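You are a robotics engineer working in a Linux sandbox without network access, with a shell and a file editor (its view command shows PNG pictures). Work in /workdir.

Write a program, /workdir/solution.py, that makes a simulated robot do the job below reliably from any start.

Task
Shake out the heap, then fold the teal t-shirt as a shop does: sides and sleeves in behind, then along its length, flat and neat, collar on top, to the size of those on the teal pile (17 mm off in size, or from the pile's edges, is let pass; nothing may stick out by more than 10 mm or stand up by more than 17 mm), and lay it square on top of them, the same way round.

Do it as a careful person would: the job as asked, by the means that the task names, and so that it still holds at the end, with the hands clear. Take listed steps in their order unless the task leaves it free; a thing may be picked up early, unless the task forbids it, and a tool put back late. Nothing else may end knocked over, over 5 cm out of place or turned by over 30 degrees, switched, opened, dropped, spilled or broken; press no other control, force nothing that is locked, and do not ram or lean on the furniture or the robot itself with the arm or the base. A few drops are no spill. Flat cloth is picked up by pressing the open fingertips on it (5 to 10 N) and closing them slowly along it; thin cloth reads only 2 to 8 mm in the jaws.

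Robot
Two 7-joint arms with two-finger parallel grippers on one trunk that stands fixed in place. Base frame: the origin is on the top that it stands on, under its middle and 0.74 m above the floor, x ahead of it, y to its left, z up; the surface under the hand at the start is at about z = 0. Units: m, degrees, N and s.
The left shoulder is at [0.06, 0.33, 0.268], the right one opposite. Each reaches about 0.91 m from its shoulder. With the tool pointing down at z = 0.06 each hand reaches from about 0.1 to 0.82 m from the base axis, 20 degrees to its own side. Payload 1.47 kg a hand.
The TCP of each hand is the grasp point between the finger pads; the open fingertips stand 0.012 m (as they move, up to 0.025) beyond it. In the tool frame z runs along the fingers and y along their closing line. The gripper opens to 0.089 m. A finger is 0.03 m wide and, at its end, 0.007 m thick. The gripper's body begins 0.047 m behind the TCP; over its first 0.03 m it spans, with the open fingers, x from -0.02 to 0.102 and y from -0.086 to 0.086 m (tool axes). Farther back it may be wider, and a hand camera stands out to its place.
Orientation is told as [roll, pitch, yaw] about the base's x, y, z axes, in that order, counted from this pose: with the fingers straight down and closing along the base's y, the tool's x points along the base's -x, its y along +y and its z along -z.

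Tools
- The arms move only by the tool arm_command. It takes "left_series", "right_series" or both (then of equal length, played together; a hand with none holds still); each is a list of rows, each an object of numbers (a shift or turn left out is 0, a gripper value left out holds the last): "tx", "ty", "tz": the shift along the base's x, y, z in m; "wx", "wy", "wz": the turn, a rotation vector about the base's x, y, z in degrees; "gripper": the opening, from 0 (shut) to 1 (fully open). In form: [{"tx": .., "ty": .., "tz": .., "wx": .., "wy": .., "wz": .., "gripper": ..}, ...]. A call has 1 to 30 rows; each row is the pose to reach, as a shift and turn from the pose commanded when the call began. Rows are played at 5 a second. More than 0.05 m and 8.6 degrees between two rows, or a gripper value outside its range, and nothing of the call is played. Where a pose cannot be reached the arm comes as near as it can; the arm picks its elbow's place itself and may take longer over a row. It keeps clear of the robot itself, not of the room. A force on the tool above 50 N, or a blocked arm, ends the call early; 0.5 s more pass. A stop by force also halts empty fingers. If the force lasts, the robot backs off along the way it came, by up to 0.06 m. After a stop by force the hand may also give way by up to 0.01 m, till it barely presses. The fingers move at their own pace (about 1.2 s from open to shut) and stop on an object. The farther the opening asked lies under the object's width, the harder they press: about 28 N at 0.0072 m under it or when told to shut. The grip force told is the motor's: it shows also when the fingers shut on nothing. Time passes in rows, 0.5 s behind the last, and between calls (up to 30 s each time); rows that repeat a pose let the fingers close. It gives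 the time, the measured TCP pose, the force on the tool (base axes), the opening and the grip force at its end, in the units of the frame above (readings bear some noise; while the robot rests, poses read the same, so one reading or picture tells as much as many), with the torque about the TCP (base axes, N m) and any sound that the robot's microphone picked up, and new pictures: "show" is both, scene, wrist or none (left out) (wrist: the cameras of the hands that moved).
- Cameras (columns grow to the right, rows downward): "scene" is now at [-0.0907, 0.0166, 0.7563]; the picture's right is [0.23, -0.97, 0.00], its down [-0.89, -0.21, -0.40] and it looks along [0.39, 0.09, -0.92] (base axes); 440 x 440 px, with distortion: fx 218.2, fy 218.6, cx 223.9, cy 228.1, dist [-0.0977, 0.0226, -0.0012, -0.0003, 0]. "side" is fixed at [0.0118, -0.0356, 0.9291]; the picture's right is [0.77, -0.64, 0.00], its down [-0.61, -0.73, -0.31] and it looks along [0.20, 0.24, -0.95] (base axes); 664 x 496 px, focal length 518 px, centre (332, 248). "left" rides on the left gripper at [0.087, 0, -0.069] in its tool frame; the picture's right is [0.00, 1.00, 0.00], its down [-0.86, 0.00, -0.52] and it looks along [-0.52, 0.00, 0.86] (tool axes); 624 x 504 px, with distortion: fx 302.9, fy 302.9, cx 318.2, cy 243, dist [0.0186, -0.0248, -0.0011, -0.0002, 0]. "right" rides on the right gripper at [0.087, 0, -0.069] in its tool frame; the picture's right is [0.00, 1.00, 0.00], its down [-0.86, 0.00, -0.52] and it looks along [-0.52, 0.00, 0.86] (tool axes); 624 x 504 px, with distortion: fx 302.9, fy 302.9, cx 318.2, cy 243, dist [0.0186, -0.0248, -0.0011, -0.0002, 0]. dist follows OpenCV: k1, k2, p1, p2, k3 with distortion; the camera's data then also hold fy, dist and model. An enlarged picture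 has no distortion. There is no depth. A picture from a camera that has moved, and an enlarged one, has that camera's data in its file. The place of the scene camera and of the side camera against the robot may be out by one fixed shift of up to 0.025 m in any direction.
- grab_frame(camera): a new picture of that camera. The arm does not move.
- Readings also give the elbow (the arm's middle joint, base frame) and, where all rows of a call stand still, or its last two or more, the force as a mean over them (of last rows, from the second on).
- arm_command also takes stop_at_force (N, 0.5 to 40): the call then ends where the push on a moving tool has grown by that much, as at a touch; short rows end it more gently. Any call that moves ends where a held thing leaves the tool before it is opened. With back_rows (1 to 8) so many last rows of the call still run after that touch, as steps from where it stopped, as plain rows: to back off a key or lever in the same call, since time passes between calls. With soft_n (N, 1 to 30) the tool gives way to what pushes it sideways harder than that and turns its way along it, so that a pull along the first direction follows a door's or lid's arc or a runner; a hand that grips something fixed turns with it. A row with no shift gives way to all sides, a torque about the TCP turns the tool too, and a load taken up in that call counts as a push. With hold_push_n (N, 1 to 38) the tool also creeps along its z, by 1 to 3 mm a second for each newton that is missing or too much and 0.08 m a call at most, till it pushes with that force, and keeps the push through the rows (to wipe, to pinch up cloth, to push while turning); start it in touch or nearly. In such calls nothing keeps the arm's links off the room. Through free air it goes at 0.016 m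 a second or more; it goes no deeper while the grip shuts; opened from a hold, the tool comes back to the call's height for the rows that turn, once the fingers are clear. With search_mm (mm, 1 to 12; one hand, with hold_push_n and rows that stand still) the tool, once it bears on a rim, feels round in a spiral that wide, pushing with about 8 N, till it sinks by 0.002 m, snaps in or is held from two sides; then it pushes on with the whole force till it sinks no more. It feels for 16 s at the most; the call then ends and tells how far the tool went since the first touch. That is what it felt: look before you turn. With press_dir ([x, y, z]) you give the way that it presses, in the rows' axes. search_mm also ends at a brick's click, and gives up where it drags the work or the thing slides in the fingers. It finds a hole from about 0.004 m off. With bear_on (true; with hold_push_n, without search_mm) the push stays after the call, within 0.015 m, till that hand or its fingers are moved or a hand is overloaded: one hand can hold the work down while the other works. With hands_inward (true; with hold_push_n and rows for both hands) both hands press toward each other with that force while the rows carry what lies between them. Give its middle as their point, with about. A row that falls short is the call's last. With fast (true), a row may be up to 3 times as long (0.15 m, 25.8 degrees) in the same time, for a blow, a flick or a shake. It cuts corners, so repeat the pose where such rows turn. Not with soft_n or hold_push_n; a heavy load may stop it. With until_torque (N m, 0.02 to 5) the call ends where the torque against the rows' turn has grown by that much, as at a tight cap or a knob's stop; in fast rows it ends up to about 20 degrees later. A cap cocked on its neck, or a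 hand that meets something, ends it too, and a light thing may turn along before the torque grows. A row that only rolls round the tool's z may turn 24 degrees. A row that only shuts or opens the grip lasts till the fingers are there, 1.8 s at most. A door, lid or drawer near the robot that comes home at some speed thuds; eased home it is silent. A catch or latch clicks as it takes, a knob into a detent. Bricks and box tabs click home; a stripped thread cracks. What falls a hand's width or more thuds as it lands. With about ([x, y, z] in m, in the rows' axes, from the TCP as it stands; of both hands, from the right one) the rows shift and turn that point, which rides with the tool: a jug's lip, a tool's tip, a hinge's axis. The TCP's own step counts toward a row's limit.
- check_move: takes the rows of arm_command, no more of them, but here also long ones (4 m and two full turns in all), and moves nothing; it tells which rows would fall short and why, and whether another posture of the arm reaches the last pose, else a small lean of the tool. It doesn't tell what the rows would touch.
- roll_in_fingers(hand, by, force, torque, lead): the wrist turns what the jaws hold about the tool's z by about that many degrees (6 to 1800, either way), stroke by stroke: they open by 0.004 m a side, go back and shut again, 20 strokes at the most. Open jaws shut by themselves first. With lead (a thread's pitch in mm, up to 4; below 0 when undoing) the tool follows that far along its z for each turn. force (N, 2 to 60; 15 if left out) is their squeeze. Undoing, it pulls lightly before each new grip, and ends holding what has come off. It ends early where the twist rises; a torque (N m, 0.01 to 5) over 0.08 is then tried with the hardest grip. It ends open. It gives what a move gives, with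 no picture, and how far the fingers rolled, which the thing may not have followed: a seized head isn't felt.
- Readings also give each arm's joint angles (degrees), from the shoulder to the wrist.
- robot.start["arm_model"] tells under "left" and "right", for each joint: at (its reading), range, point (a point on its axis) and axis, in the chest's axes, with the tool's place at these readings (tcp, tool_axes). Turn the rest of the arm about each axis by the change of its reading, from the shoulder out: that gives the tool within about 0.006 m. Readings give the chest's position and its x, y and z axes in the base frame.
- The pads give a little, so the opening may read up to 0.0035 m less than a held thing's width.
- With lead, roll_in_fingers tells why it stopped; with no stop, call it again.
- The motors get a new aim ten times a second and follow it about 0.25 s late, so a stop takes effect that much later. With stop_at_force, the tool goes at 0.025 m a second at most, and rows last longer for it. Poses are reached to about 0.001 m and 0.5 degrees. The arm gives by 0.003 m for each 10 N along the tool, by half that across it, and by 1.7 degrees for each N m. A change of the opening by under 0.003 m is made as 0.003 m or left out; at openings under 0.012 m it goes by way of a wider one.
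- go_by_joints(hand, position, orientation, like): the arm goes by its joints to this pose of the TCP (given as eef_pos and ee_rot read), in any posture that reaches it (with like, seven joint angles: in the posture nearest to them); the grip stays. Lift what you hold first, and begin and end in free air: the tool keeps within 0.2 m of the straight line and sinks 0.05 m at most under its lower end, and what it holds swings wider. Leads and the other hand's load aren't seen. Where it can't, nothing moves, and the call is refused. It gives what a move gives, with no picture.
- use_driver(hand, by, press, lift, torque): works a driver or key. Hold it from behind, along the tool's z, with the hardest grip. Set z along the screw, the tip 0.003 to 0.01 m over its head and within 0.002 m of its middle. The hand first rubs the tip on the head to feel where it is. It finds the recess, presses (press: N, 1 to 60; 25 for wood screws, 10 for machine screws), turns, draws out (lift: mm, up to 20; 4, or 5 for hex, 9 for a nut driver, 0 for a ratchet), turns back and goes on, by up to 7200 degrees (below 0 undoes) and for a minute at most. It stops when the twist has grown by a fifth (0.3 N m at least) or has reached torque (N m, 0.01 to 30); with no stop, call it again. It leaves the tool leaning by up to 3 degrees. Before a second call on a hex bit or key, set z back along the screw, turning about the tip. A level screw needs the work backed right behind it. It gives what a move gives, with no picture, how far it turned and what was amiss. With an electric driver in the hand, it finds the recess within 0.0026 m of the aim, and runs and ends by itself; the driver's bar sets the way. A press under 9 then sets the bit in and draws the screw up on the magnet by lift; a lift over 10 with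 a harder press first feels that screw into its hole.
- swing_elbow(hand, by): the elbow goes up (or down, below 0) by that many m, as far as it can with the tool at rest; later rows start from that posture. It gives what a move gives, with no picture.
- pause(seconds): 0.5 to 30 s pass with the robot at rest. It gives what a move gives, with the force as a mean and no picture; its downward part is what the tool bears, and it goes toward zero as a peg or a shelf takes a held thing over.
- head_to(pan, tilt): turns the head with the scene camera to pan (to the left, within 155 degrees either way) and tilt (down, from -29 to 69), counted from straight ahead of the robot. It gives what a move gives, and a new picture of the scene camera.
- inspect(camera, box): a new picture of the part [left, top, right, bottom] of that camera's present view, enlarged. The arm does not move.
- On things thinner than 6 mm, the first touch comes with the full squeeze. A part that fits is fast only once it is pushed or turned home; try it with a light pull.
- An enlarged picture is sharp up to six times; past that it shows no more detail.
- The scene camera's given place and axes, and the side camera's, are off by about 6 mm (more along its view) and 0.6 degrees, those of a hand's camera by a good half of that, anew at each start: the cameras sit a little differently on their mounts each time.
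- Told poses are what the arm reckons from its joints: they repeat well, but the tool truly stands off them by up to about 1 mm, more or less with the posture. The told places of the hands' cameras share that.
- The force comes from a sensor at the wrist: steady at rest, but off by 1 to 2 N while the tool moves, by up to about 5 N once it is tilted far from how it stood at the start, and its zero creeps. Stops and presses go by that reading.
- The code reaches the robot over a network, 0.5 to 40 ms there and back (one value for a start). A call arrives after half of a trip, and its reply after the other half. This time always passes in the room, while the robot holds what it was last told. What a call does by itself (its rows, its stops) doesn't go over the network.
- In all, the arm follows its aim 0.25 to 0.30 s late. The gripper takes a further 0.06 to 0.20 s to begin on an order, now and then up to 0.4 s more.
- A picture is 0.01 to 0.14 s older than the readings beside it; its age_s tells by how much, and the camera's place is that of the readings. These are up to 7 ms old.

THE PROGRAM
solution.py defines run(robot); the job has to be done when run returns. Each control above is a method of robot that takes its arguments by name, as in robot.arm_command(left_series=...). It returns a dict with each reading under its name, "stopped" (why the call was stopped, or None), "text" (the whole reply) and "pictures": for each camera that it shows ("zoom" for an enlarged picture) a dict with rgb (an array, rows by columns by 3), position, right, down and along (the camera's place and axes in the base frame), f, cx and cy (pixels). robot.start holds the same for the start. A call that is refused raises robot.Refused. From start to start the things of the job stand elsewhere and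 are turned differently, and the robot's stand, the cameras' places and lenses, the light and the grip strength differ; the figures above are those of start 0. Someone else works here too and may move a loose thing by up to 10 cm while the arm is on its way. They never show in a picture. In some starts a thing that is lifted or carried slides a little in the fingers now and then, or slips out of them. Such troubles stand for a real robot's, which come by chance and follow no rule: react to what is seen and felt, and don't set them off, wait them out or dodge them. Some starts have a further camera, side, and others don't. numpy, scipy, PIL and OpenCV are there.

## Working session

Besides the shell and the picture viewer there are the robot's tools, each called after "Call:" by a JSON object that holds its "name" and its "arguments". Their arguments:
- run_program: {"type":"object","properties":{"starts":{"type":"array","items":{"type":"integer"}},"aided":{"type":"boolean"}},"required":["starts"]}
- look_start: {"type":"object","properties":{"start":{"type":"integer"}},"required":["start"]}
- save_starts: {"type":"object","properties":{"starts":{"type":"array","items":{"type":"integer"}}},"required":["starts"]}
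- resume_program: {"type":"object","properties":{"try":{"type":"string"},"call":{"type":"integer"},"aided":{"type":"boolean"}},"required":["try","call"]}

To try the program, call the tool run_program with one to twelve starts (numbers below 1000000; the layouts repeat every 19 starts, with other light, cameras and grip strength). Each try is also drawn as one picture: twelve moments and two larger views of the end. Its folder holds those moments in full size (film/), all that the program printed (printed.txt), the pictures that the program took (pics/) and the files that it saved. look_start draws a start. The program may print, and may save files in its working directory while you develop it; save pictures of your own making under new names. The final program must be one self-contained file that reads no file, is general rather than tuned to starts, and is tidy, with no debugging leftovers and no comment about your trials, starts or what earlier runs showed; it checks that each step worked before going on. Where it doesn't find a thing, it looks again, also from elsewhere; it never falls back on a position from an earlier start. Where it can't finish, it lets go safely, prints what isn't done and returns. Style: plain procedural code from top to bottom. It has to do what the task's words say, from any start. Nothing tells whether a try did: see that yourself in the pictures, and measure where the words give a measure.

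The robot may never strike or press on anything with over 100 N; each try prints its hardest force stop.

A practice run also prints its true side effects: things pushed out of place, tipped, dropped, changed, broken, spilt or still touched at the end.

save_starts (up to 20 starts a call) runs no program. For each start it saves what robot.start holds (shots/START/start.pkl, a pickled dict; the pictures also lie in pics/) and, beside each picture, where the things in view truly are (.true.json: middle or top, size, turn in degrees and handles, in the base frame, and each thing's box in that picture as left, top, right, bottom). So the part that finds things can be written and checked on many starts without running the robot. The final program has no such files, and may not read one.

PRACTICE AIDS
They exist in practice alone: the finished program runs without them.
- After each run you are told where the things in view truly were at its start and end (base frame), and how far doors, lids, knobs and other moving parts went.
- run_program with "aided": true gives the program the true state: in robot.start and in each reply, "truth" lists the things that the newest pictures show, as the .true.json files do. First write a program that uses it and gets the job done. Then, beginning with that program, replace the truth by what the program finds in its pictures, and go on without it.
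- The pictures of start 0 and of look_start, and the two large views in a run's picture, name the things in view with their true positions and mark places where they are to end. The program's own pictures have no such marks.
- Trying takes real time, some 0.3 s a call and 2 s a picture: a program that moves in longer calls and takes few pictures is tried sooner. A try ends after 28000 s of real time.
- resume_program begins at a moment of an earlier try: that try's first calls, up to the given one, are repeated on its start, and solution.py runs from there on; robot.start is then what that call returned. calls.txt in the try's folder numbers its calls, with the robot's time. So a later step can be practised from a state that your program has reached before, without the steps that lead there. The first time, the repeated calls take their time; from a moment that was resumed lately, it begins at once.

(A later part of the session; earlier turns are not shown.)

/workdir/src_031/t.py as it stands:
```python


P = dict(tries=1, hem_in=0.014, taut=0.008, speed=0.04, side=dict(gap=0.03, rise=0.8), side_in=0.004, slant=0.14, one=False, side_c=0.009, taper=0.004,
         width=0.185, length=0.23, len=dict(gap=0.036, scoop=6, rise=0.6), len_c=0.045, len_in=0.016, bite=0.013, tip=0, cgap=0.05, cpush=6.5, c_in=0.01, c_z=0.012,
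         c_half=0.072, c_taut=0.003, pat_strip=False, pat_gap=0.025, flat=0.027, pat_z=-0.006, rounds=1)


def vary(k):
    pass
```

```bash
cd /workdir && sed -n 450,890p src/d_job.py
```

```text
    for attempt in range(3):
        half, cams = hold_up(robot)
        if front_shows(robot) == (S['sign'] < 0) or attempt == 2:
            break
        change_hands(robot)
    centre, e = S['place']
    cams = [cam + wrap(angle(S['sign'] * e) - angle(shaking_place()[1])) for cam in cams]
    glide(robot, *holding([(centre + s * e, height) for s, height in BY_SLEEVES], S['sign'] * e, half, cams), step=0.049)
    tell('laid')  #dbg
    grip(robot, HANDS, 0.03)
    S['shirt'], S['seen'], S['e'] = footprint(centre + 0.04 * e, e) + np.outer(FOOTPRINT[:, 1] * (FOOTPRINT[:, 0] > 0) * 0.2, left_of(e)), None, e


def lay_by_hem(robot):
    """Lifts the shirt by the corners of its hem, so that the collar falls open, and lays it out."""
    pic, o = see_shirt(robot, 'first')
    sign = S['sign']
    across = sign * left_of(S['e'])
    corners = [o[(o @ (side * 0.8 * across - S['e'])).argmax()] for side in (1, -1)]
    across = normed(corners[0] - corners[1])
    inward = -sign * left_of(across)
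    log('hem', round(norm(corners[0] - corners[1]), 3), np.round(corners, 3).tolist(), 'area', round(area(o), 4))  #dbg
    if abs(norm(corners[0] - corners[1]) - BODY_WIDTH) > 0.05:
        raise Spoilt('the hem does not lie open')
    spots = [corner + P['hem_in'] * inward - side * 0.02 * across for corner, side in zip(corners, (1, -1))]
    room, ways = share_out([np.array([[*q, 0.002, angle(across), 0, 0]]) for q in spots], orders=[HANDS], spins=[(0.0, 15.0, -15.0)] * 2)
    log('hem room', round(room, 3), {h: np.round(V[0], 3).tolist() for h, V in ways.items()})  #dbg
    if room < 0:
        raise Spoilt('the hem is out of reach')
    pinch(robot, {h: V[0] for h, V in ways.items()}, {h: inward for h in HANDS}, 0.026, push=5.5)
    centre, e = S['place']
    half = norm(spots[0] - spots[1]) / 2
    cams = [S['aim'][h][3] + wrap(angle(e) - angle(inward)) for h in HANDS]
    glide(robot, {h: raised(V, 0.03) for h, V in S['aim'].items()},
          *holding([(centre + s * e, z) for s, z in BY_HEM], sign * e, half + P['taut'], cams, P['speed']), step=0.049)
    tell('laid')  #dbg
    clear = {h: V - np.r_[0.015 * e, 0, 0, 0, 0] for h, V in S['aim'].items()}
    glide(robot, dict(S['aim'], gap=0.02, rows=3), dict(clear, rows=2), {h: raised(V, 0.05) for h, V in clear.items()})
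    S['shirt'], S['seen'], S['e'] = footprint(centre, e), None, e


# ---------------------------------------------------------------- folding
def arc(fold, count, rise, scoop):
    """Stances that take an edge over. At first the fingers lean toward the way they go, by scoop."""
    p, q, along, z = fold
    k = np.linspace(0, 1, count)[:, None]
    u, r = normed(q - p), norm(q - p) / 2
    return np.c_[p + u * r * (1 - np.cos(np.pi * k)), 0.001 + (z - 0.001) * k + rise * r * np.sin(np.pi * k),
                 np.full(count, angle(along)), u * scoop * (1 - k)]


def turn_over(robot, folds, gap=0.03, push=7.0, rise=0.45, scoop=0.0, wipe=(0.025, 0.0), spins=NO_SPINS):
    """Takes one or two edges over, each (from, to, the edge's direction, height to let go at). Tells whether there was room."""
    def wiped(V, onward):
        return V + np.r_[wipe[0] * onward, wipe[1], 0, 0, 0]
    ways = [arc(fold, 5, rise, scoop) for fold in folds]
    room, ways = share_out([np.vstack([V, wiped(V[-1], normed(V[-1, :2] - V[0, :2]))]) for V in ways], spins=spins)
    log('turn over: room', round(room, 3), {h: (np.round(V[0], 3).tolist(), np.round(V[-1], 3).tolist()) for h, V in ways.items()})  #dbg
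    if room < -0.003:
        return False
    onward = {h: normed(q - p) for h, (p, q, _, _) in zip(ways, folds)}
    pinch(robot, {h: V[0] for h, V in ways.items()}, onward, gap, push)
    count = int(max(norm(q - p) for p, q, _, _ in folds) / 0.02) + 4
    rows = {h: np.c_[arc(fold, count, rise, 0)[:, :3], np.linspace(V[0, 3:], V[-1, 3:], count)] for fold, (h, V) in zip(folds, ways.items())}
    legs = [{h: V[i] for h, V in rows.items()} for i in range(1, count)]
    past_slips(robot, *legs)
    tell('over', list(ways))  #dbg
    clear = {h: wiped(V, onward[h]) for h, V in legs[-1].items()}
    past_slips(robot, dict(legs[-1], gap=0.02, rows=3), dict(clear, rows=2), {h: raised(V, 0.05) for h, V in clear.items()})
    return True


def fold_side(robot, o, m, e, out, lines):
    """Folds a side onto the back, on a line that lies so far out from the middle at the hem and at the sleeve."""
    def over(s, t, z, onward=0.0):
        crease = np.interp(s, (0.03, 0.32), lines + P['side_c'])
        return m + s * e + t * out, m + (s + onward) * e + (2 * crease - t) * out, e, z
    for attempt in range(4):
        s, t = (o - m) @ e, (o - m) @ out
        log('side', np.round(lines, 3), np.round([extent(o, m + k * e, out) - np.interp(k, (0.03, 0.32), lines) for k in (0.02, 0.07, 0.13, 0.2, 0.26, 0.32, 0.36)], 3),  #dbg
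            'other', np.round([extent(o, m + k * e, -out) for k in (0.02, 0.2, 0.32)], 3))  #dbg
        if t.max() < lines[1] + 0.035:
            return o
        k = np.argmax(t - 0.3 * np.abs(s - 0.32) * (attempt == 0))
        near = norm(o - o[k]) < 0.02
        sleeve = s[near].mean(), t[near].mean() - P['side_in']
        corner = 0.02 - extent(o, m + (t[s < 0.05].max() - 0.025) * out, -e)
        both = [over(*sleeve, P['sleeve_z']), over(corner, extent(o, m + corner * e, out) - 0.006, 0.008)]
        if attempt or P['one'] or not turn_over(robot, both, spins=CORNER_SPINS, **P['side']):
            if not turn_over(robot, [over(*sleeve, 0.012, P['slant'] * 2 * (sleeve[1] - lines[1]) * (attempt == 0))], **P['side']):
                raise Spoilt('a side is out of reach')
        _, o = see_shirt(robot, 'side', z=0.006)
    raise Spoilt('a side stays out')


def fold_sides(robot):
    pic, o = see_shirt(robot, 'open')
    m, e, width = body_frame(o, S['e'])
    d = left_of(e)
    lengths = [extent(o, m + side * 0.09 * d, e) for side in (1, -1)]
    sleeves = [o[((o - m) @ (side * d + 0.1 * e)).argmax()] for side in (1, -1)]
    log('open', round(angle(e)), np.round(m, 3), 'width', round(width, 3), 'lengths', np.round(lengths, 3), round(((o - m) @ e).max(), 3), 'sleeves', np.round((sleeves - m) @ d, 3), 'area', round(area(o), 4))  #dbg
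    if abs(width - BODY_WIDTH) > 0.025 or min(lengths) < SHOULDER_LENGTH - 0.05:
        raise Spoilt('the shirt does not lie open')
    if sum(map(area, printed(pic, o, 0.003))) > 0.002:
        raise Spoilt('the shirt lies face up')
    neck = np.mean([o[np.argmax(o @ e - (side * (o - m) @ d < 0))] for side in (1, -1)], 0)
    log('neck', np.round((neck - m) @ d, 3))  #dbg
    e = normed(0.3 * e + 0.7 * normed(neck - m))
    d = left_of(e)
    widths = S['pile']['width'] - np.array(P['narrower'])
    o = fold_side(robot, o, m, e, d, widths / 2)
    folded = np.array([np.mean([extent(o, m + s * e, d) for s in places]) for places in ((0.02, 0.04), (0.26, 0.3, 0.34))])
    fold_side(robot, o, m, e, -d, widths - np.clip(folded, widths / 2 - 0.015, widths / 2 + 0.015))
    S['e'] = e


def fold_length(robot):
    _, o = see_shirt(robot, 'strip', z=0.006)
    e = unit(straightest(o, angle(S['e']), 15, both=False))
    d, c = left_of(e), middle(o)
    back, top = extent(o, c, -e, 0.07), ((o - c) @ e).max()
    places = c + np.outer([0.02 - back, -0.08, 0.0, top - 0.14, top - 0.1, top - 0.06], e)
    sides = np.array([[extent(o, p, side * d) for side in (1, -1)] for p in places])
    middles, widths = places + np.outer(sides @ [0.5, -0.5], d), sides.sum(1)
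    log('strip widths', np.round(widths, 3), 'middles', np.round(sides @ [0.5, -0.5], 3), 'length', round(top + back, 3))  #dbg
    if np.abs(widths - S['pile']['width']).max() > 0.05 or top + back < BODY_LENGTH - 0.06:
        raise Spoilt('the sides are not folded in evenly')
    hem, chest = middles[0], middles[3:].mean(0)
    e = normed(chest - hem)
    d = left_of(e)
    line = ((o - hem) @ e).max() - S['pile']['length'] + P['shorter']
    def over(t):
        s = 0.004 - extent(o, hem + t * d, -e, 0.015)
        return hem + s * e + t * d, hem + (2 * line - s - P['len_c']) * e + t * d, d, 0.016
    if not turn_over(robot, [over(side * max(widths[0] / 2 - P['len_in'], 0.066)) for side in (1, -1)], **P['len']):
        raise Spoilt('the hem is out of reach')
    S['shirt'], S['e'] = widened(o[(o - hem) @ e > line], 0.02), e
    if P['rounds'] >= 0:  #dbg
        centre = middle(S['shirt'])  #dbg
        for attempt in range(P['rounds'] + 1):  #dbg
            pics, G, H = relief(robot, viewpoint(ring(centre, 0.16), 0.35, sway=0.035), centre, 0.0, 0.07, 'packet')  #dbg
            spots = bumps(G, H, filled(patches(sample(pics[0], tealness(pics[0]), G, 0.015) > 0.06, G)[0], G), 0.027)  #dbg
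            if len(spots) and attempt < P['rounds']: pat(robot, spots, 0.006, angle(e))  #dbg


# ---------------------------------------------------------------- onto the pile
def packet(o, e):
    """Middle of the fold, direction to the collar, length and width of the folded shirt."""
    e = unit(straightest(o, angle(e), 25))
    d, c = left_of(e), middle(o)
    c = c - (extent(o, c, -e, 0.06) - 0.04) * e
    sides = extent(o, c, d, 0.025), extent(o, c, -d, 0.025)
    fold = c - 0.04 * e + (sides[0] - sides[1]) / 2 * d
    return fold, e, ((o - fold) @ e).max(), np.ptp(o @ d)


# Share of the way to the pile and height as the folded shirt is lifted; way along the pile and height as it is laid; both in its own lengths.
LIFT = np.array([(0, 0), (0, 0.2), (0.02, 0.6), (0.12, 0.95), (0.33, 1.22), (0.66, 1.3)])
LAY = np.array([(1.07, 1.1), (1.07, 0.96), (0.87, 0.76), (0.69, 0.56), (0.5, 0.37), (0.33, 0.21), (0.16, 0.07), (0, 0), (-0.09, 0.02)])


def carrying_way(fold, e, length, centre, up, rough=False):
    """The room and both hands' stances for lifting the folded shirt by its fold and laying it, collar first, on a pile."""
    start = np.r_[fold + P['c_in'] * e, 0.001, angle(e), 0, 0]
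    end = np.r_[centre - (length / 2 - P['bite']) * up, S['pile']['top'] + P['c_z'], angle(e) + wrap(angle(-up) - angle(e)), 0, 0]
    options = []
    for tip in (0, 15, 30) if up[0] < 0 else (0,):
        lay = end + np.c_[LAY[:, :1] * (length - 0.01) * up, LAY[:, 1] * (length - 0.015), np.zeros(len(LAY)),
                          np.maximum(tip, np.clip(1.15 - 1.3 * LAY[:, :1], 0, 1) * P['tip']) * up]
        lift = start + LIFT[:, :1] * (lay[0] - start)
        lift[:, 2] = start[2] + LIFT[:, 1] * length
        way = np.vstack([lift, lay])[[0, 3, 6, 10, 14] if rough else slice(None)]
        half = P['c_half'] + P['c_taut'] * (way[:, 2:3] > 0.01)
        ways = [way + np.c_[side * S['sign'] * half * unit(way[:, 3] + 90), np.tile([0, 90.0, 0, 0], (len(way), 1))] for side in (1, -1)]
        room, ways = share_out(ways, keep=12 if rough else 30, orders=[HANDS], leans=STEADY_LEAN if rough else SLOW_LEAN)
        options.append((room - 1e-4 * tip, room, ways))
    return max(options, key=lambda option: option[0])[1:]


def slide(centre, heading, goal, turn, count):
    """Places and headings of a thing that slides on an arc to a goal while it turns evenly."""
    f = np.linspace(0, 1, count)
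    turn = np.asarray(turn, float)[..., None] + 1e-3
    chord = (goal - centre) @ [1, 1j]
    way = (np.exp(1j * np.radians(turn) * f) - 1) / (np.exp(1j * np.radians(turn)) - 1) * chord[..., None]
    return centre + np.stack([way.real, way.imag], -1), heading + turn * f


RIM = np.array([(a, b) for a in (-0.5, -0.25, 0, 0.25, 0.5) for b in (-0.5, -0.25, 0, 0.25, 0.5) if 0.5 in (abs(a), abs(b))])


def sliding_room(centres, headings, shirt):
    """The least room that the pile has on ways over the table, beside the folded shirt's middle."""
    up = unit(headings)[..., None, :]
    rim = centres[..., None, :] + RIM[:, :1] * S['pile']['length'] * up + RIM[:, 1:] * S['pile']['width'] * left_of(up)
    return np.minimum(obstacles(rim) + 0.02, norm(rim - shirt) - 0.15).min(-1)


# Where the open fingers push the pile, along and across it: astride a corner, or on an edge.
# With the shirt on top they keep off the corners of its thick end.
SIDES = ((1, 0), (-1, 0), (0, 1), (0, -1), (1, 1), (1, -1), (-1, 1), (-1, -1))
LADEN_SIDES = SIDES[:6]


def steering(side, start, goal, turn):
    """For pushes at one side: their direction and the fingers' place on the pile, and how far (degrees) they are from slipping."""
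    (centre, heading), corner = start, all(side)
    n = -normed(np.array(side, float))
    spot = np.array(side) * [S['pile']['length'] / 2, S['pile']['width'] / 2] + corner * FULL / 2 * n
    course = unit(angle(goal - centre) - heading - turn / 2)
    skew = np.abs(wrap(angle(course) - angle(n)))
    lever = dot(left_of(spot + corner * FULL / 2 * n), course) - 0.0064 * np.radians(turn) / (norm(goal - centre) + 1e-6)
    margin = np.minimum((35 if corner else 20) - skew, 500 * ((0.03 if corner else 0.06) - np.abs(lever)))
    return n, spot + np.clip(lever, -0.035, 0.035)[..., None] * left_of(n) * (not corner), margin


def pushing_way(sides, start, goal, turn):
    """The room, the hand and its stances for pushing the pile to a goal by its lowest shirt, with the fingertips just off the table."""
    centres, headings = slide(*start, goal, turn, 9)
    options = [(-1.0, -1.0, None, None)]
    for side in sides:
        n, spot, margin = steering(side, start, goal, turn)
        u = unit(headings + angle(n))
        for h, lean, cam in itertools.product(HANDS, (10.0, 6.0), (180.0, 0.0)) if margin > -6 else ():
            c, s = unit(lean)
            tips = centres + spot[0] * unit(headings) + spot[1] * unit(headings + 90) - (0.03 * c - 0.0125 * s) * u
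            V = np.c_[tips, np.full(len(u), 0.003 - 0.0125 * c), headings, lean * u]
            V[:, 3] += stance(h, tips[0], 0, angle(u[0]) + cam)[3] - headings[0]
            V = np.vstack([V[0] - np.r_[0.035 * u[0], 0, 0, 0, 0], V])
            room = min(slack_alone(h, np.vstack([V, raised(V[[0, -1]], 0.11)])).min(), off_clutter(V[:, :2]).min() - 0.04, 0.002 * margin + 0.007)
            options.append((min(room, ENOUGH) + 3e-4 * min(margin, 15) + 2e-4 * lean + 2e-5 * cam, room, h, V))
    return max(options, key=lambda option: option[0])[1:]


def pile_pose():
    return S['pile']['centre'], angle(S['pile']['up'])


def free_slides(around, shirt):
    """Places near a spot, and turns, to which the pile can slide without meeting anything."""
    places = grid(around, 0.4, 0.02).reshape(-1, 2)
    places = places[(on_table(places) > 0.1) & (np.min([norm(places - base) for base in BASE.values()], 0) < 0.6)]
    turns = np.arange(-70.0, 71.0, 10.0)
    places, turns = np.repeat(places, len(turns), 0), np.tile(turns, len(places))
    rooms = sliding_room(*slide(*pile_pose(), places, turns, 7), shirt)
    free = rooms.min(1) > np.minimum(np.minimum(rooms[:, 0], rooms[:, -1]) - 0.003, 0.015)
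    return places[free], turns[free], rooms[free, -1]


def landing(fold, e, length):
    """The nearest place, and the turn, at which both hands can lay the shirt on the pile, and from which it can be pushed back."""
    start = centre, heading = pile_pose()
    best = carrying_way(fold, e, length, centre, unit(heading))[0] + 0.012, centre, 0.0
    if best[0] > 0.016:
        return best[1:]
    places, turns, rooms = free_slides(centre, fold + length / 2 * e)
    reach = np.array([norm(places + k * length / 2 * unit(heading + turns) - base) for k in (1, -1) for base in BASE.values()])
    back = np.max([steering(side, (places, heading + turns), centre, -turns)[2] for side in LADEN_SIDES], 0)
    fit = (rooms > 0.015) & (reach.max(0) < 0.82) & (reach.min(0) > 0.17) & (back > 0)
    efforts = 0.06 * norm(places - centre) + 1e-4 * np.abs(turns) - 3e-4 * np.minimum(back, 8)
    for k in np.flatnonzero(fit)[np.argsort(efforts[fit])]:
        if 0.02 - efforts[k] < best[0]:
            break
        room = pushing_way(SIDES, start, places[k], turns[k])[0]
        if room > 0.002:
            room = min(room, pushing_way(LADEN_SIDES, (places[k], heading + turns[k]), centre, -turns[k])[0])
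            score = min(carrying_way(fold, e, length, places[k], unit(heading + turns[k]), True)[0], room + 0.008, 0.02) - efforts[k]
            best = max(best, (score, places[k], turns[k]), key=lambda option: option[0])
    return best[1:]


def push_pile(robot, sides, goal, turn):
    """Pushes the pile toward a goal with the open fingers, easing off where it resists, and looks where it has come to lie."""
    room, h, way = pushing_way(sides, pile_pose(), goal, turn)
    log('push', h, round(room, 3), np.round(goal, 3), round(turn), np.round(way[1], 3).tolist(), S['last']['time'])  #dbg
    S.setdefault('home', pile_pose())
    travel(robot, {h: raised(way[0], 0.11), OTHER[h]: resting(OTHER[h])}, FULL)
    glide(robot, {h: raised(way[0], 0.05)})
    for _ in range(4):
        try:
            past_slips(robot, *[{h: V, 'step': 0.02} for V in way], stop_at_force=10.0)
            break
        except Halt:
            if S['aim'][h][2] > way[0, 2] + 0.005:
                break
            way = raised(way[min(norm(way[:, :2] - S['aim'][h][:2]).argmin() + 1, len(way) - 1):], 0.0005)
            glide(robot, {h: S['aim'][h] - np.r_[0.005 * normed(way[0, 4:]), 0, 0, 0, 0]})
    clear = S['aim'][h] - np.r_[0.015 * normed(way[-1, 4:]), 0, 0, 0, 0]
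    ahead = S['aim'][h][:2] + 0.13 * normed(S['aim'][h][4:])
    past_slips(robot, {h: clear}, {h: raised(clear, 0.11)})
    S['pile'] = find_pile(robot, [ahead])


def fetch_pile(robot):
    """Brings the pile within reach of both hands, if it is not."""
    _, o = see_shirt(robot, 'packet', z=0.012)
    fold, e, length, width = packet(o, S['e'])
    log('packet', round(length, 3), round(width, 3), 'fill', round(area(o) / length / width, 3), round(angle(e), 1))  #dbg
    if abs(length - S['pile']['length']) > 0.05 or abs(width - S['pile']['width']) > 0.06:
        raise Spoilt('the folded shirt is not of the pile\'s size')
    S['pile'], S['packet'] = find_pile(robot, [S['pile']['centre']]), (fold, e, length)
    for _ in range(4):
        goal, turn = landing(fold, e, length)
        if norm(goal - S['pile']['centre']) == 0 and turn == 0:
            return gauge_pile(robot)
        push_pile(robot, SIDES, goal, turn)
    raise Halt('the pile does not come within reach')


def carry(robot):
    """Lifts the folded shirt by its fold and lays it on the pile, collar first, which turns it face up."""
    fold, e, length = S['packet']
    room, ways = carrying_way(fold, e, length, S['pile']['centre'], S['pile']['up'])
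    log('carry', round(room, 3), {h: (np.round(V[0], 3).tolist(), np.round(V[-1], 3).tolist()) for h, V in ways.items()})  #dbg
    legs = [dict(zip(ways, pair)) for pair in zip(*ways.values())]
    pinch(robot, legs[0], {h: e for h in HANDS}, P['cgap'], push=P['cpush'], least=0.0045)
    glide(robot, *legs[1:-len(LAY)], step=0.035, turn=7.0)
    past_slips(robot, *legs[-len(LAY):-1], step=0.03)
    tell('down')  #dbg
    closeup(robot, 'left', 'down')  #dbg
    past_slips(robot, dict(legs[-2], gap=0.03, rows=4), dict(legs[-1], rows=3), {h: raised(V, HOVER) for h, V in legs[-1].items()})


def put_back(robot):
    """Pushes the pile back to where it lay."""
    for _ in range(4):
        (home, home_heading), (centre, heading) = S.get('home', pile_pose()), pile_pose()
        def astray(places, headings):
            return np.hypot(norm(places - home), 0.0015 * wrap(headings - home_heading))
        log('astray', round(astray(centre, heading), 3), np.round(centre - home, 3), round(wrap(heading - home_heading)))  #dbg
        if astray(centre, heading) < 0.028:
            return
        places, turns, rooms = free_slides(home, [9.0, 9.0])
        margins = np.max([steering(side, pile_pose(), places, turns)[2] for side in LADEN_SIDES], 0)
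        misses = astray(places, heading + turns) - 0.0015 * np.minimum(margins, 8)
        fit = (margins > -2) & (rooms > min(sliding_room(home, home_heading, [9.0, 9.0]) - 0.01, 0.01))
        for k in np.flatnonzero(fit)[np.argsort(misses[fit])][:300]:
            if pushing_way(LADEN_SIDES, pile_pose(), places[k], turns[k])[0] > 0.002:
                push_pile(robot, LADEN_SIDES, places[k], turns[k])
                break
    raise Halt('the pile is not back in its place')


def on_top(way):
    """The hand and its stances for following a way over the folded shirt, leaning as little as may be."""
    room, ways = share_out([way], spins=[(0.0, 90.0)], leans=STEADY_LEAN)
    if room < 0:
        raise Halt('the pile is out of reach')
    return next(iter(ways.items()))


def bumps(G, H, cloth, limit):
    """The places where cloth stands higher than a limit, the highest first."""
    H = blur(H, 5) * ~grown(~cloth, 25)
    spots = []
    while H.max() > limit and len(spots) < 9:
        spots.append(G[np.unravel_index(H.argmax(), H.shape)])
        H[norm(G - spots[-1]) < 0.04] = 0
    return np.array(spots)


def pat(robot, points, z, along):
    """Presses the cloth down at these places, as deep as takes a light push at the first."""
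    h, spots = on_top(np.array([[*p, z, along, 0, 0] for p in points]))
    travel(robot, {h: raised(spots[0], 0.07), OTHER[h]: resting(OTHER[h])}, P['pat_gap'])
    S['seen'] = None
    press(robot, {h: spots[0]}, P['pat_push'], 2.5)
    spots[:, 2] = S['aim'][h][2]
    legs = [leg for V in spots for leg in ({h: raised(V, 0.065)}, {h: raised(V, 0.02)}, {h: V, 'rows': 2}, {h: raised(V, 0.065)})]
    past_slips(robot, *legs[3:])


def nudge(robot, centre, heading, goal, goal_heading):
    """Slides the shirt on the pile under a light push of the open fingers."""
    z = S['pile']['top'] + 0.016
    h, way = on_top(np.array([[*centre, z, heading + 90, 0, 0], [*goal, z, heading + 90 + wrap(goal_heading - heading), 0, 0]]))
    travel(robot, {h: raised(way[0], 0.07), OTHER[h]: resting(OTHER[h])}, 0.075)
    press(robot, {h: way[0]}, P['nudge'], 1.3)
    end = raised(way[1], S['aim'][h][2] - z)
    past_slips(robot, {h: end, 'step': 0.006, 'rows': 3}, {h: end, 'rows': 2})
    tell('nudged', [h])  #dbg
    past_slips(robot, {h: raised(end, 0.07), 'step': 0.025})


def see_laid(robot):
    """Middle and heading of the shirt on the pile, how far it hangs over at most, and its bumps."""
    pile, length = S['pile'], S['packet'][2] + P['ears']
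    pics, G, H = relief(robot, pile['view'], pile['centre'], pile['top'], pile['top'] + 0.07, 'piled')
    found = patches(np.all([sample(pic, tealness(pic), G, pile['top'] + 0.012) > 0.06 for pic in pics], 0), G)
    cloth = filled(found[0], G) if found else np.zeros(H.shape, bool)
    thick = patches(opened(cloth & (H > pile['top'] + 0.016), 15), G, 0.02)
    if not thick:
        raise Spoilt('the shirt does not lie on the pile')
    o, c = thick[0], middle(thick[0])
    up = unit(straightest(o[(o - c) @ pile['up'] < 0.06], angle(pile['up']), 25))
    d = left_of(up)
    sides = np.mean([[extent(o, c + s * up, side * d) for side in (1, -1)] for s in (-0.06, -0.03, 0.0, 0.03)], 0)
    back = np.mean([extent(o, c + t * d, -up) for t in (-0.06, -0.03, 0.0, 0.03, 0.06)])
    centre = c + (sides[0] - sides[1]) / 2 * d + (length / 2 - back) * up
    outline(pics[0], G, H, cloth, centre, up, length, sides.sum(), found[0])  #dbg
    return centre, angle(up), off_pile(found[0]).max(), bumps(G, H, cloth, pile['top'] + P['flat'])


def neaten(robot):
    """Pats the shirt flat and slides it till it lies square on the pile."""
    for attempt in range(6):
        centre, heading, overhang, spots = see_laid(robot)
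        goal, goal_heading = pile_pose()
        askew = norm(centre - goal) + 0.0012 * abs(wrap(heading - goal_heading))
        log('laid: off', np.round((centre - goal) @ np.c_[S['pile']['up'], left_of(S['pile']['up'])], 3), round(wrap(heading - goal_heading), 1), 'overhang', round(overhang, 3), 'bumps', len(spots), S['last']['time'])  #dbg
        if attempt < 5 and askew > (0.007 if attempt < 3 else 0.01):
            nudge(robot, centre, heading, goal, goal_heading)
        elif attempt < 4 and len(spots):
            pat(robot, spots, S['pile']['top'] + 0.014, heading)
        else:
            break
    S['top'] = S['pile']['top'] + 0.024


def work(robot):
    S.update(aim={}, model=robot.start['arm_model'], chest=robot.start['chest position'], edges=[], seen=None, drift=dict.fromkeys(HANDS, 0.0))
    take_reading(robot.start, HANDS)
    survey(robot)
    S['place'] = work_place()
    steps = [spread, lay_by_hem, fold_sides, fold_length, fetch_pile, carry, neaten, put_back]
    k = failures = 0
    while k < len(steps) and failures < P['tries']:
        try:
            log('==', steps[k].__name__, S['last']['time'])  #dbg
            steps[k](robot)
            k += 1
        except (Halt, Spoilt) as why:
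            log('!!', type(why).__name__, str(why)[:80])  #dbg
            failures += 1
            S['seen'] = None
            if isinstance(why, Halt):
                let_go(robot)
            else:
                k = 0
    travel(robot, {h: resting(h) for h in HANDS}, FULL)
```

```bash
cd /workdir && cat src/x_debug.py src/t.py mk.sh; cat dev/fake.py; cat dev/sheet.py
```

```text
import time, traceback


def log(*a):
    with open('log.txt', 'a') as f:
        print(*a, file=f)


def remark(r):
    keys = ('time', 'left_', 'right_', 'chest', 'head pan', 'pictures')
    x = ' / '.join(l for l in r['text'].split('\n') if not l.startswith(keys) and 'joints allow' not in l and 'so far' not in l)
    if x:
        log('   >>', r['time'], x[:300], [(r[h + '_elbow'], r[h + '_eef_pos']) for h in HANDS] if r['stopped'] else '')


def tell(tag, hands=HANDS):
    r = S['last']
    log(tag, 't', r['time'], *[
        f"| {h[0]} {np.round(r[h+'_eef_pos'],3).tolist()} F{r[h+'_wrist_force'][2]} gap {r[h+'_finger_gap']} q{[int(a) for a in r[h+'_joint angles']]}" for h in hands])


def truth(r):
    for t in r.get('truth', []) or []:
        if t['name'].startswith('folded') and t['centre'][2] > 0.02:
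            log('    truth pile', t['centre'], t['yaw'])
        if t['name'] == 'teal t-shirt':
            log('    truth', {k: v for k, v in t.items() if k not in ('name', 'box', 'own_corners')})


def save(name, im):
    S['n'] = S.get('n', 0) + 1
    cv2.imwrite('m%02d_%s.png' % (S['n'], name), np.clip(im, 0, 255).astype('u1'))


def upright(im):
    return np.ascontiguousarray(np.swapaxes(im, 0, 1)[::-1, ::-1])


def keep(name, pic, o, z):
    G = grid(middle(o), 0.15, 0.001) if name == 'packet' else grid(middle(o), 0.3, 0.002)
    save(name, upright(sample(pic, pic['rgb'], G, z)[..., ::-1]))


def keep_relief(name, pics, G, H, low):
    rgb = sample(pics[0], pics[0]['rgb'], G, low + 0.02)
    col = cv2.applyColorMap(np.clip((H - low) / 0.05 * 255, 0, 255).astype('u1'), cv2.COLORMAP_JET)
    found = patches(sample(pics[0], tealness(pics[0]), G, low + 0.015) > 0.06, G)
    if found:
        inside = filled(found[0], G)
        col[~inside] //= 4
        core = ~grown(~inside, 21)
        log('relief', name, 'median %.3f p95 %.3f p99.5 %.3f' % tuple(np.percentile(H[core] - low, [50, 95, 99.5])))
    if name != 'piled':
        save('r' + name, np.hstack([upright(rgb[..., ::-1])[20:-20, 20:-20], upright(col)[20:-20, 20:-20]]))


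def outline(pic, G, H, cloth, centre, up, length, width, union):
    p = S['pile']
    log('   laid width', round(width, 3), 'union', np.round([((union - p['centre']) @ unit(angle(p['up']) + t)).max() for t in (0, 180, 90, -90)], 3))
    a = np.arange(-0.16, 0.1601, 0.001)
    Q = p['centre'] - a[:, None, None] * p['up'] - a[None, :, None] * left_of(p['up'])
    M = ((Q - G[0, 0]) / 0.001).astype('f4')
    rgb = np.ascontiguousarray(sample(pic, pic['rgb'], Q, p['top'] + 0.018)[..., ::-1].clip(0, 255).astype('u1'))
    col = cv2.applyColorMap(np.clip((H - p['top'] - 0.006) / 0.05 * 255, 0, 255).astype('u1'), cv2.COLORMAP_JET)
    col[~cloth] //= 4
    col = cv2.remap(col, M[..., 0], M[..., 1], cv2.INTER_LINEAR)
    for c, u, l, w, colour, ims in ((p['centre'], p['up'], p['length'], p['width'], (0, 0, 255), (rgb, col)), (centre, up, length, width, (255, 255, 255), (col,))):
        box = np.array([c + x * l / 2 * u + y * w / 2 * left_of(u) for x, y in ((1, 1), (1, -1), (-1, -1), (-1, 1))]) - p['centre']
        for im in ims:
            cv2.polylines(im, [np.round(160 - 1000 * box @ np.c_[left_of(p['up']), p['up']]).astype('i4')], True, colour, 1)
    save('rpiled', np.hstack([rgb, col]))


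def closeup(robot, h, name):
    pic = robot.grab_frame(camera=h)['pictures'][h]
    save(name, pic['rgb'][60:440, 60:560, ::-1])


STARTS = {0: 0.3728, 1: 0.3552, 2: 0.3408, 3: 0.3995, 4: 0.3771, 5: 0.3693, 6: 0.4629, 7: 0.3525, 8: 0.3837, 9: 0.3892, 10: 0.3426, 11: 0.3935, 12: 0.3476, 13: 0.4137, 14: 0.477, 15: 0.4228, 16: 0.4168, 17: 0.3526, 18: 0.3707}


def which(robot):
    x = robot.start['left_eef_pos'][0]
    return min(STARTS, key=lambda k: abs(STARTS[k] - x))


def run(robot):
    try:
        vary(which(robot))
        work(robot)
        tell('end')
    except Exception:
        log(traceback.format_exc())


P = dict(tries=1, hem_in=0.014, taut=0.008, speed=0.04, side=dict(gap=0.03, rise=0.8, wipe=(0.016, 0.008)), side_in=0.004, slant=0.14, one=False,
         side_c=np.array([0.011, 0.008]), narrower=(0.02, 0.004), sleeve_z=0.018,
         shorter=0.006, len=dict(gap=0.036, scoop=6, rise=0.6), len_c=0.045, len_in=0.016, bite=0.013, tip=0, cgap=0.05, cpush=6.5, c_in=0.01, c_z=0.024,
         c_half=0.064, c_taut=0.003, pat_gap=0.025, flat=0.034, rounds=0, ears=0.005, pat_push=8.0, nudge=4.0)


def vary(k):
    P.update({0: dict(tip=25), 3: dict(rounds=1), 9: dict(tip=25, c_z=0.018)}.get(k, {}))
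cat src/a_body.py src/b_motion.py src/c_see.py src/d_job.py src/x_debug.py src/${1:-t}.py > solution.py
"""Stand-in robot with a flat painted world: catches Python errors and shows the planned room for each step."""
import pickle, json, glob, numpy as np, os, sys, cv2, time
from scipy.spatial.transform import Rotation as Rot
sys.path.insert(0,'/workdir/dev'); import geo
DOWN=np.diag([-1.,1,-1]); CELL=0.002; O=np.array([-0.5,-0.7]); N=900
W=np.stack(np.meshgrid(O[0]+CELL*np.arange(N),O[1]+CELL*np.arange(N)),-1)
def poly(P): return cv2.fillPoly(np.zeros((N,N),'u1'),[np.round((np.array(P)-O)/CELL).astype('i4')],1)>0
NOISE=cv2.GaussianBlur(np.random.RandomState(0).randn(N,N).astype('f4'),(0,0),0.8)*0.1+1
PILE=cv2.imread('/workdir/runs/017_start12/m02_rpile.png')[:,:321,::-1]
class Fake:
    class Refused(Exception): pass
    def __init__(s,k,g):
        s.g=g; s.start=pickle.load(open(f'/workdir/shots/{k}/start.pkl','rb')); s.r=dict(s.start); s.t=0; s.lines=[]; s.calls=0
        for f in glob.glob(f'/workdir/shots/{k}/pics/*.true.json'):
            d=json.load(open(f)); d=d if isinstance(d,list) else d['things']
            for t in d:
                if t['name']=='teal t-shirt': s.tee=t
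                if t['name'].startswith('folded') and t['centre'][2]>.02: s.pile=t
        if not hasattr(s,'pile'): s.pile=dict(centre=[0.12,0.52],yaw=-100)
        a,b=np.array(s.tee['own_corners'])[2:,:2]; s.line(a,b,0.02); s.ontop=None
    def line(s,a,b,x=0):
        u=(b-a)/np.linalg.norm(b-a); d=np.array([-u[1],u[0]]); a=a-x*u; b=b+x*u; m=(a+b)/2
        s.mask=poly([a+.02*d,m+.08*d,b+.02*d,b-.02*d,m-.08*d,a-.02*d])
    def shirt(s,m,e,flap):
        d=np.array([-e[1],e[0]])
        H=[(0,.16),(.26,.162),(.25,.215 if flap else .195),(.33,.25 if flap else .205)]+([] if flap else [(.387,.13),(.432,.05),(.415,0.01)])
        s.mask=poly([m+a*e+b*d for a,b in H]+[m+a*e-b*d for a,b in H[::-1]])
        s.lines=[(m+.228*e+k*.05*d,m+.287*e+k*.16*d) for k in(1,-1)] if flap else []
    def fold(s,p,q):
        u=(q-p)/np.linalg.norm(q-p); c=(p+q)/2; t=(W-c)@u
        M=((W-2*t[...,None]*u-O)/CELL).astype('f4')
        s.mask=(t>0)&(s.mask|(cv2.remap(s.mask.astype('u1'),M[...,0],M[...,1],cv2.INTER_NEAREST)>0))
    def rep(s):
        s.calls+=1; s.r=dict(s.r,time=round(s.t,1),text='',stopped=None)
        for h in('left','right'):
            V=s.g['stance_of'](h,*s.pose(h)); s.r[h+'_elbow']=s.g['limbs'](h,V)[0][11]
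        return s.r
    def pose(s,h): return np.array(s.r[h+'_eef_pos']),Rot.from_euler('xyz',s.r[h+'_ee_rot'],degrees=True).as_matrix()@DOWN
    def arm_command(s,fast=False,**kw):
        s.r=dict(s.r); g=s.g; path={}
        for h in('left','right'):
            rows=kw.get(h+'_series'); p,R0=s.pose(h)
            if not rows: path[h]=g['stance_of'](h,p,R0)[None]; continue
            assert len(rows)<=30
            a=np.array([[r.get(k,0) for k in('tx','ty','tz','wx','wy','wz')] for r in rows]); b=np.vstack([np.zeros(6),a]); m=3 if fast else 1
            assert np.linalg.norm(np.diff(b[:,:3],axis=0),axis=1).max()<=0.05*m,('step',np.linalg.norm(np.diff(b[:,:3],axis=0),axis=1).max())
            R=Rot.from_rotvec(b[:,3:],degrees=True); assert np.degrees((R[1:]*R[:-1].inv()).magnitude()).max()<=8.6*m,'turn'
            path[h]=np.array([g['stance_of'](h,p+a[i,:3],R[i+1].as_matrix()@R0) for i in range(len(a))])
            q=np.array(s.r[h+'_joint angles'])
            for i in range(len(a)):
                for _ in range(3): q=q+g['joint_step'](h,q,p+a[i,:3],R[i+1].as_matrix()@R0)
            s.r[h+'_joint angles']=list(q)
            s.r[h+'_eef_pos']=list(p+a[-1,:3])
            s.r[h+'_ee_rot']=list((R[-1]*Rot.from_euler('xyz',s.r[h+'_ee_rot'],degrees=True)).as_euler('xyz',degrees=True))
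            for r in rows:
                if 'gripper' in r: s.r[h+'_finger_gap']=max(r['gripper']*.089,.0035 if s.ontop is None else .005)
            n=len(rows)
        room=[g['slack'](h,path[h]).min() for h in path]+[g['apart'](*(g['limbs'](h,path[h])[0] for h in path)).min()]
        if min(room)<0.003: g['log']('      ROOM',np.round(room,3),s.t,[f.name for f in __import__('traceback').extract_stack()[-7:-2]])
        v=np.subtract(s.r['left_eef_pos'],s.r['right_eef_pos']); T=max(np.linalg.norm(v)-.45,0)*100*(s.r['left_finger_gap']<.01)*(s.r['right_finger_gap']<.01)
        for h,k in(('left',-1),('right',1)):
            s.r[h+'_wrist_force']=k*T*v/np.linalg.norm(v)+[0,0,max(0,(.032 if s.ontop and s.r[h+'_finger_gap']>.08 else .005)-path[h][-1,2])*1800]
        if s.r['left_finger_gap']<.01 or s.r['right_finger_gap']<.01: s.held={h:path[h][-1] for h in path if s.r[h+'_finger_gap']<.01}
        s.t+=n*.2+.5
        return s.rep()
    def go_by_joints(s,hand,position,orientation,like=None):
        s.r=dict(s.r); s.r[hand+'_eef_pos']=position; s.r[hand+'_ee_rot']=orientation; s.r[hand+'_joint angles']=like; s.t+=3; return s.rep()
    def swing_elbow(s,hand,by):
        s.r=dict(s.r); q=np.array(s.r[hand+'_joint angles']); q[2]*=0.25
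        for _ in range(30): q[[0,1,3,4,5,6]]+=s.g['joint_step'](hand,q,*s.pose(hand),[0,1,3,4,5,6])
        s.r[hand+'_joint angles']=list(q); s.t+=1.2; return s.rep()
    def grab_frame(s,camera):
        g=s.g; p,R=s.pose(camera); A=g['CAMERA_AXES']@R.T; eye=p+R@g['CAMERA']
        v,u=np.indices((504,624)); ray=((u-318)/303)[...,None]*A[0]+((v-243)/303)[...,None]*A[1]+A[2]
        def at(z): return eye[:2]+ray[...,:2]*((z-eye[2])/np.minimum(ray[...,2],-1e-3))[...,None]
        def look(im,z): M=((at(z)-O)/CELL).astype('f4'); return cv2.remap(im.astype('f4'),M[...,0],M[...,1],cv2.INTER_LINEAR)
        tex=np.where(s.mask[...,None],[50,95,110],[160,125,85]).astype('u1')
        for a,b in s.lines: cv2.line(tex,*[tuple(map(int,np.round((x-O)/CELL))) for x in(a,b)],(35,70,80),1)
        rgb=look(tex*NOISE[...,None],0.003)
        up=g['unit'](s.pile['yaw']+90); Q=at(.036)-s.pile['centre'][:2]; a,b=Q@up,Q@g['left_of'](up)
        pile=cv2.remap(PILE,(166-b*1050).astype('f4'),(158-a*1020).astype('f4'),cv2.INTER_LINEAR)
        rgb=np.where(((abs(a)<.11)&(abs(b)<.09))[...,None],pile,rgb)
        return dict(pictures={camera:dict(rgb=rgb.clip(0,255).astype('u1'),position=eye,right=A[0],down=A[1],along=A[2],f=303.,cx=318.,cy=243.)})
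    def head_to(s,**k): return dict(s.rep(),pictures=s.start['pictures'])
def main(k,sign):
    os.makedirs('/tmp/fk%d'%k,exist_ok=True); os.chdir('/tmp/fk%d'%k); os.system('rm -f *')
    g={}; exec(compile(open('/workdir/solution.py').read(),'/workdir/solution.py','exec'),g); F=Fake(k,g); old=dict(g)
    g['vary']=lambda k:(old['vary'](k),g['P'].update(v=int(os.environ.get('V',0))))
    faces=[sign<0,sign>0,sign>0]
    g['front_shows']=lambda *a:faces.pop(0)
    g['table_edges']=lambda *a:[(g['unit'](a),o,w) for a,o,w in(((0,.72,'back'),(180,.08,False),(-90,.46,'end')) if F.tee['centre'][0]<.3 else((45,1.05,'end'),(135,.41,'back'),(-135,.35,False),(-45,.4,False)))]
    def lay(robot):
        old['spread'](robot); e=g['S']['e']; c=sum(V[:2] for V in F.held.values())/2; F.shirt(c-.28*e,e,True); F.lines=[]
    def see(robot,name='',**k):
        if name=='turned': F.line(*[V[:2] for V in F.held.values()],0.01)
        return old['see_shirt'](robot,name,**k)
    def drag(robot,sides,goal,turn):
        F.pile=dict(centre=goal,yaw=g['angle'](g['S']['pile']['up'])+turn*.8-90); old['push_pile'](robot,sides,goal,turn)
    def hem(robot):
        old['lay_by_hem'](robot); e=g['S']['e']; F.shirt(sum(V[:2] for V in F.held.values())/2-.02*e,e,False)
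    def turn(robot,folds,**k):
        ok=old['turn_over'](robot,folds,**k)
        if ok and F.lines: F.shirt(F.m,F.e,False)
        elif ok: F.fold(*folds[0][:2])
        return ok
    def look(robot,points,height,hands=g['HANDS'],sway=0.0):
        if len(hands)==1:
            (V,)=F.held.values(); c=g['middle'](points); F.line(V[:2],V[:2]+(c-V[:2])*1.08)
        return old['look_from_above'](robot,points,height,hands,sway)
    def carry(robot):
        F.ontop=True; old['carry'](robot); F.mask[:]=False
    laid=[([.012,.01],4,0),([0,0],0,5),([0,0],0,0)]
    def see_laid(robot):
        pile=g['S']['pile']; g['relief'](robot,pile['view'],pile['centre'],.04,.06,'piled'); d,a,n=laid.pop(0)
        return pile['centre']+d,g['angle'](pile['up'])+a,0,pile['centre']+np.random.RandomState(0).uniform(-.07,.07,(n,2))
    g.update(see_laid=see_laid,lay_by_hem=hem,spread=lay,see_shirt=see,push_pile=drag,turn_over=turn,look_from_above=look,carry=carry)
    t=time.process_time(); g['run'](F); print(open('log.txt').read(),'calls',F.calls,'cpu',time.process_time()-t)
if __name__=='__main__': main(int(sys.argv[1]),int(sys.argv[2]))
import sys,glob,cv2,numpy as np,re
run,starts,pat,H=sys.argv[1],sys.argv[2].split(','),sys.argv[3],int(sys.argv[4])
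per=int(sys.argv[5]) if len(sys.argv)>5 else 1
rows=[]
for s in starts:
    fs=[f for f in sorted(glob.glob(f'/workdir/runs/{run}_start{s}/m*.png')) if re.search(pat,f.split('/')[-1][4:-4])]
    ims=[]
    for f in fs:
        im=cv2.imread(f); im=cv2.resize(im,(im.shape[1]*H//im.shape[0],H),interpolation=cv2.INTER_AREA)
        im=np.clip(im*min(2.0,125/np.median(im.max(2))),0,255).astype('u1')
        cv2.putText(im,s+' '+f.split('/')[-1][4:-4],(2,12),0,.45,(0,0,255),1); ims.append(im)
    rows.append(np.hstack(ims) if ims else np.zeros((H,10,3),'u1'))
W=max(r.shape[1] for r in rows); rows=[np.pad(r,((0,0),(0,W-r.shape[1]),(0,0))) for r in rows]
while len(rows)%per: rows.append(rows[0]*0)
cv2.imwrite('/tmp/a.png',np.vstack([np.hstack(rows[i:i+per]) for i in range(0,len(rows),per)]))
```

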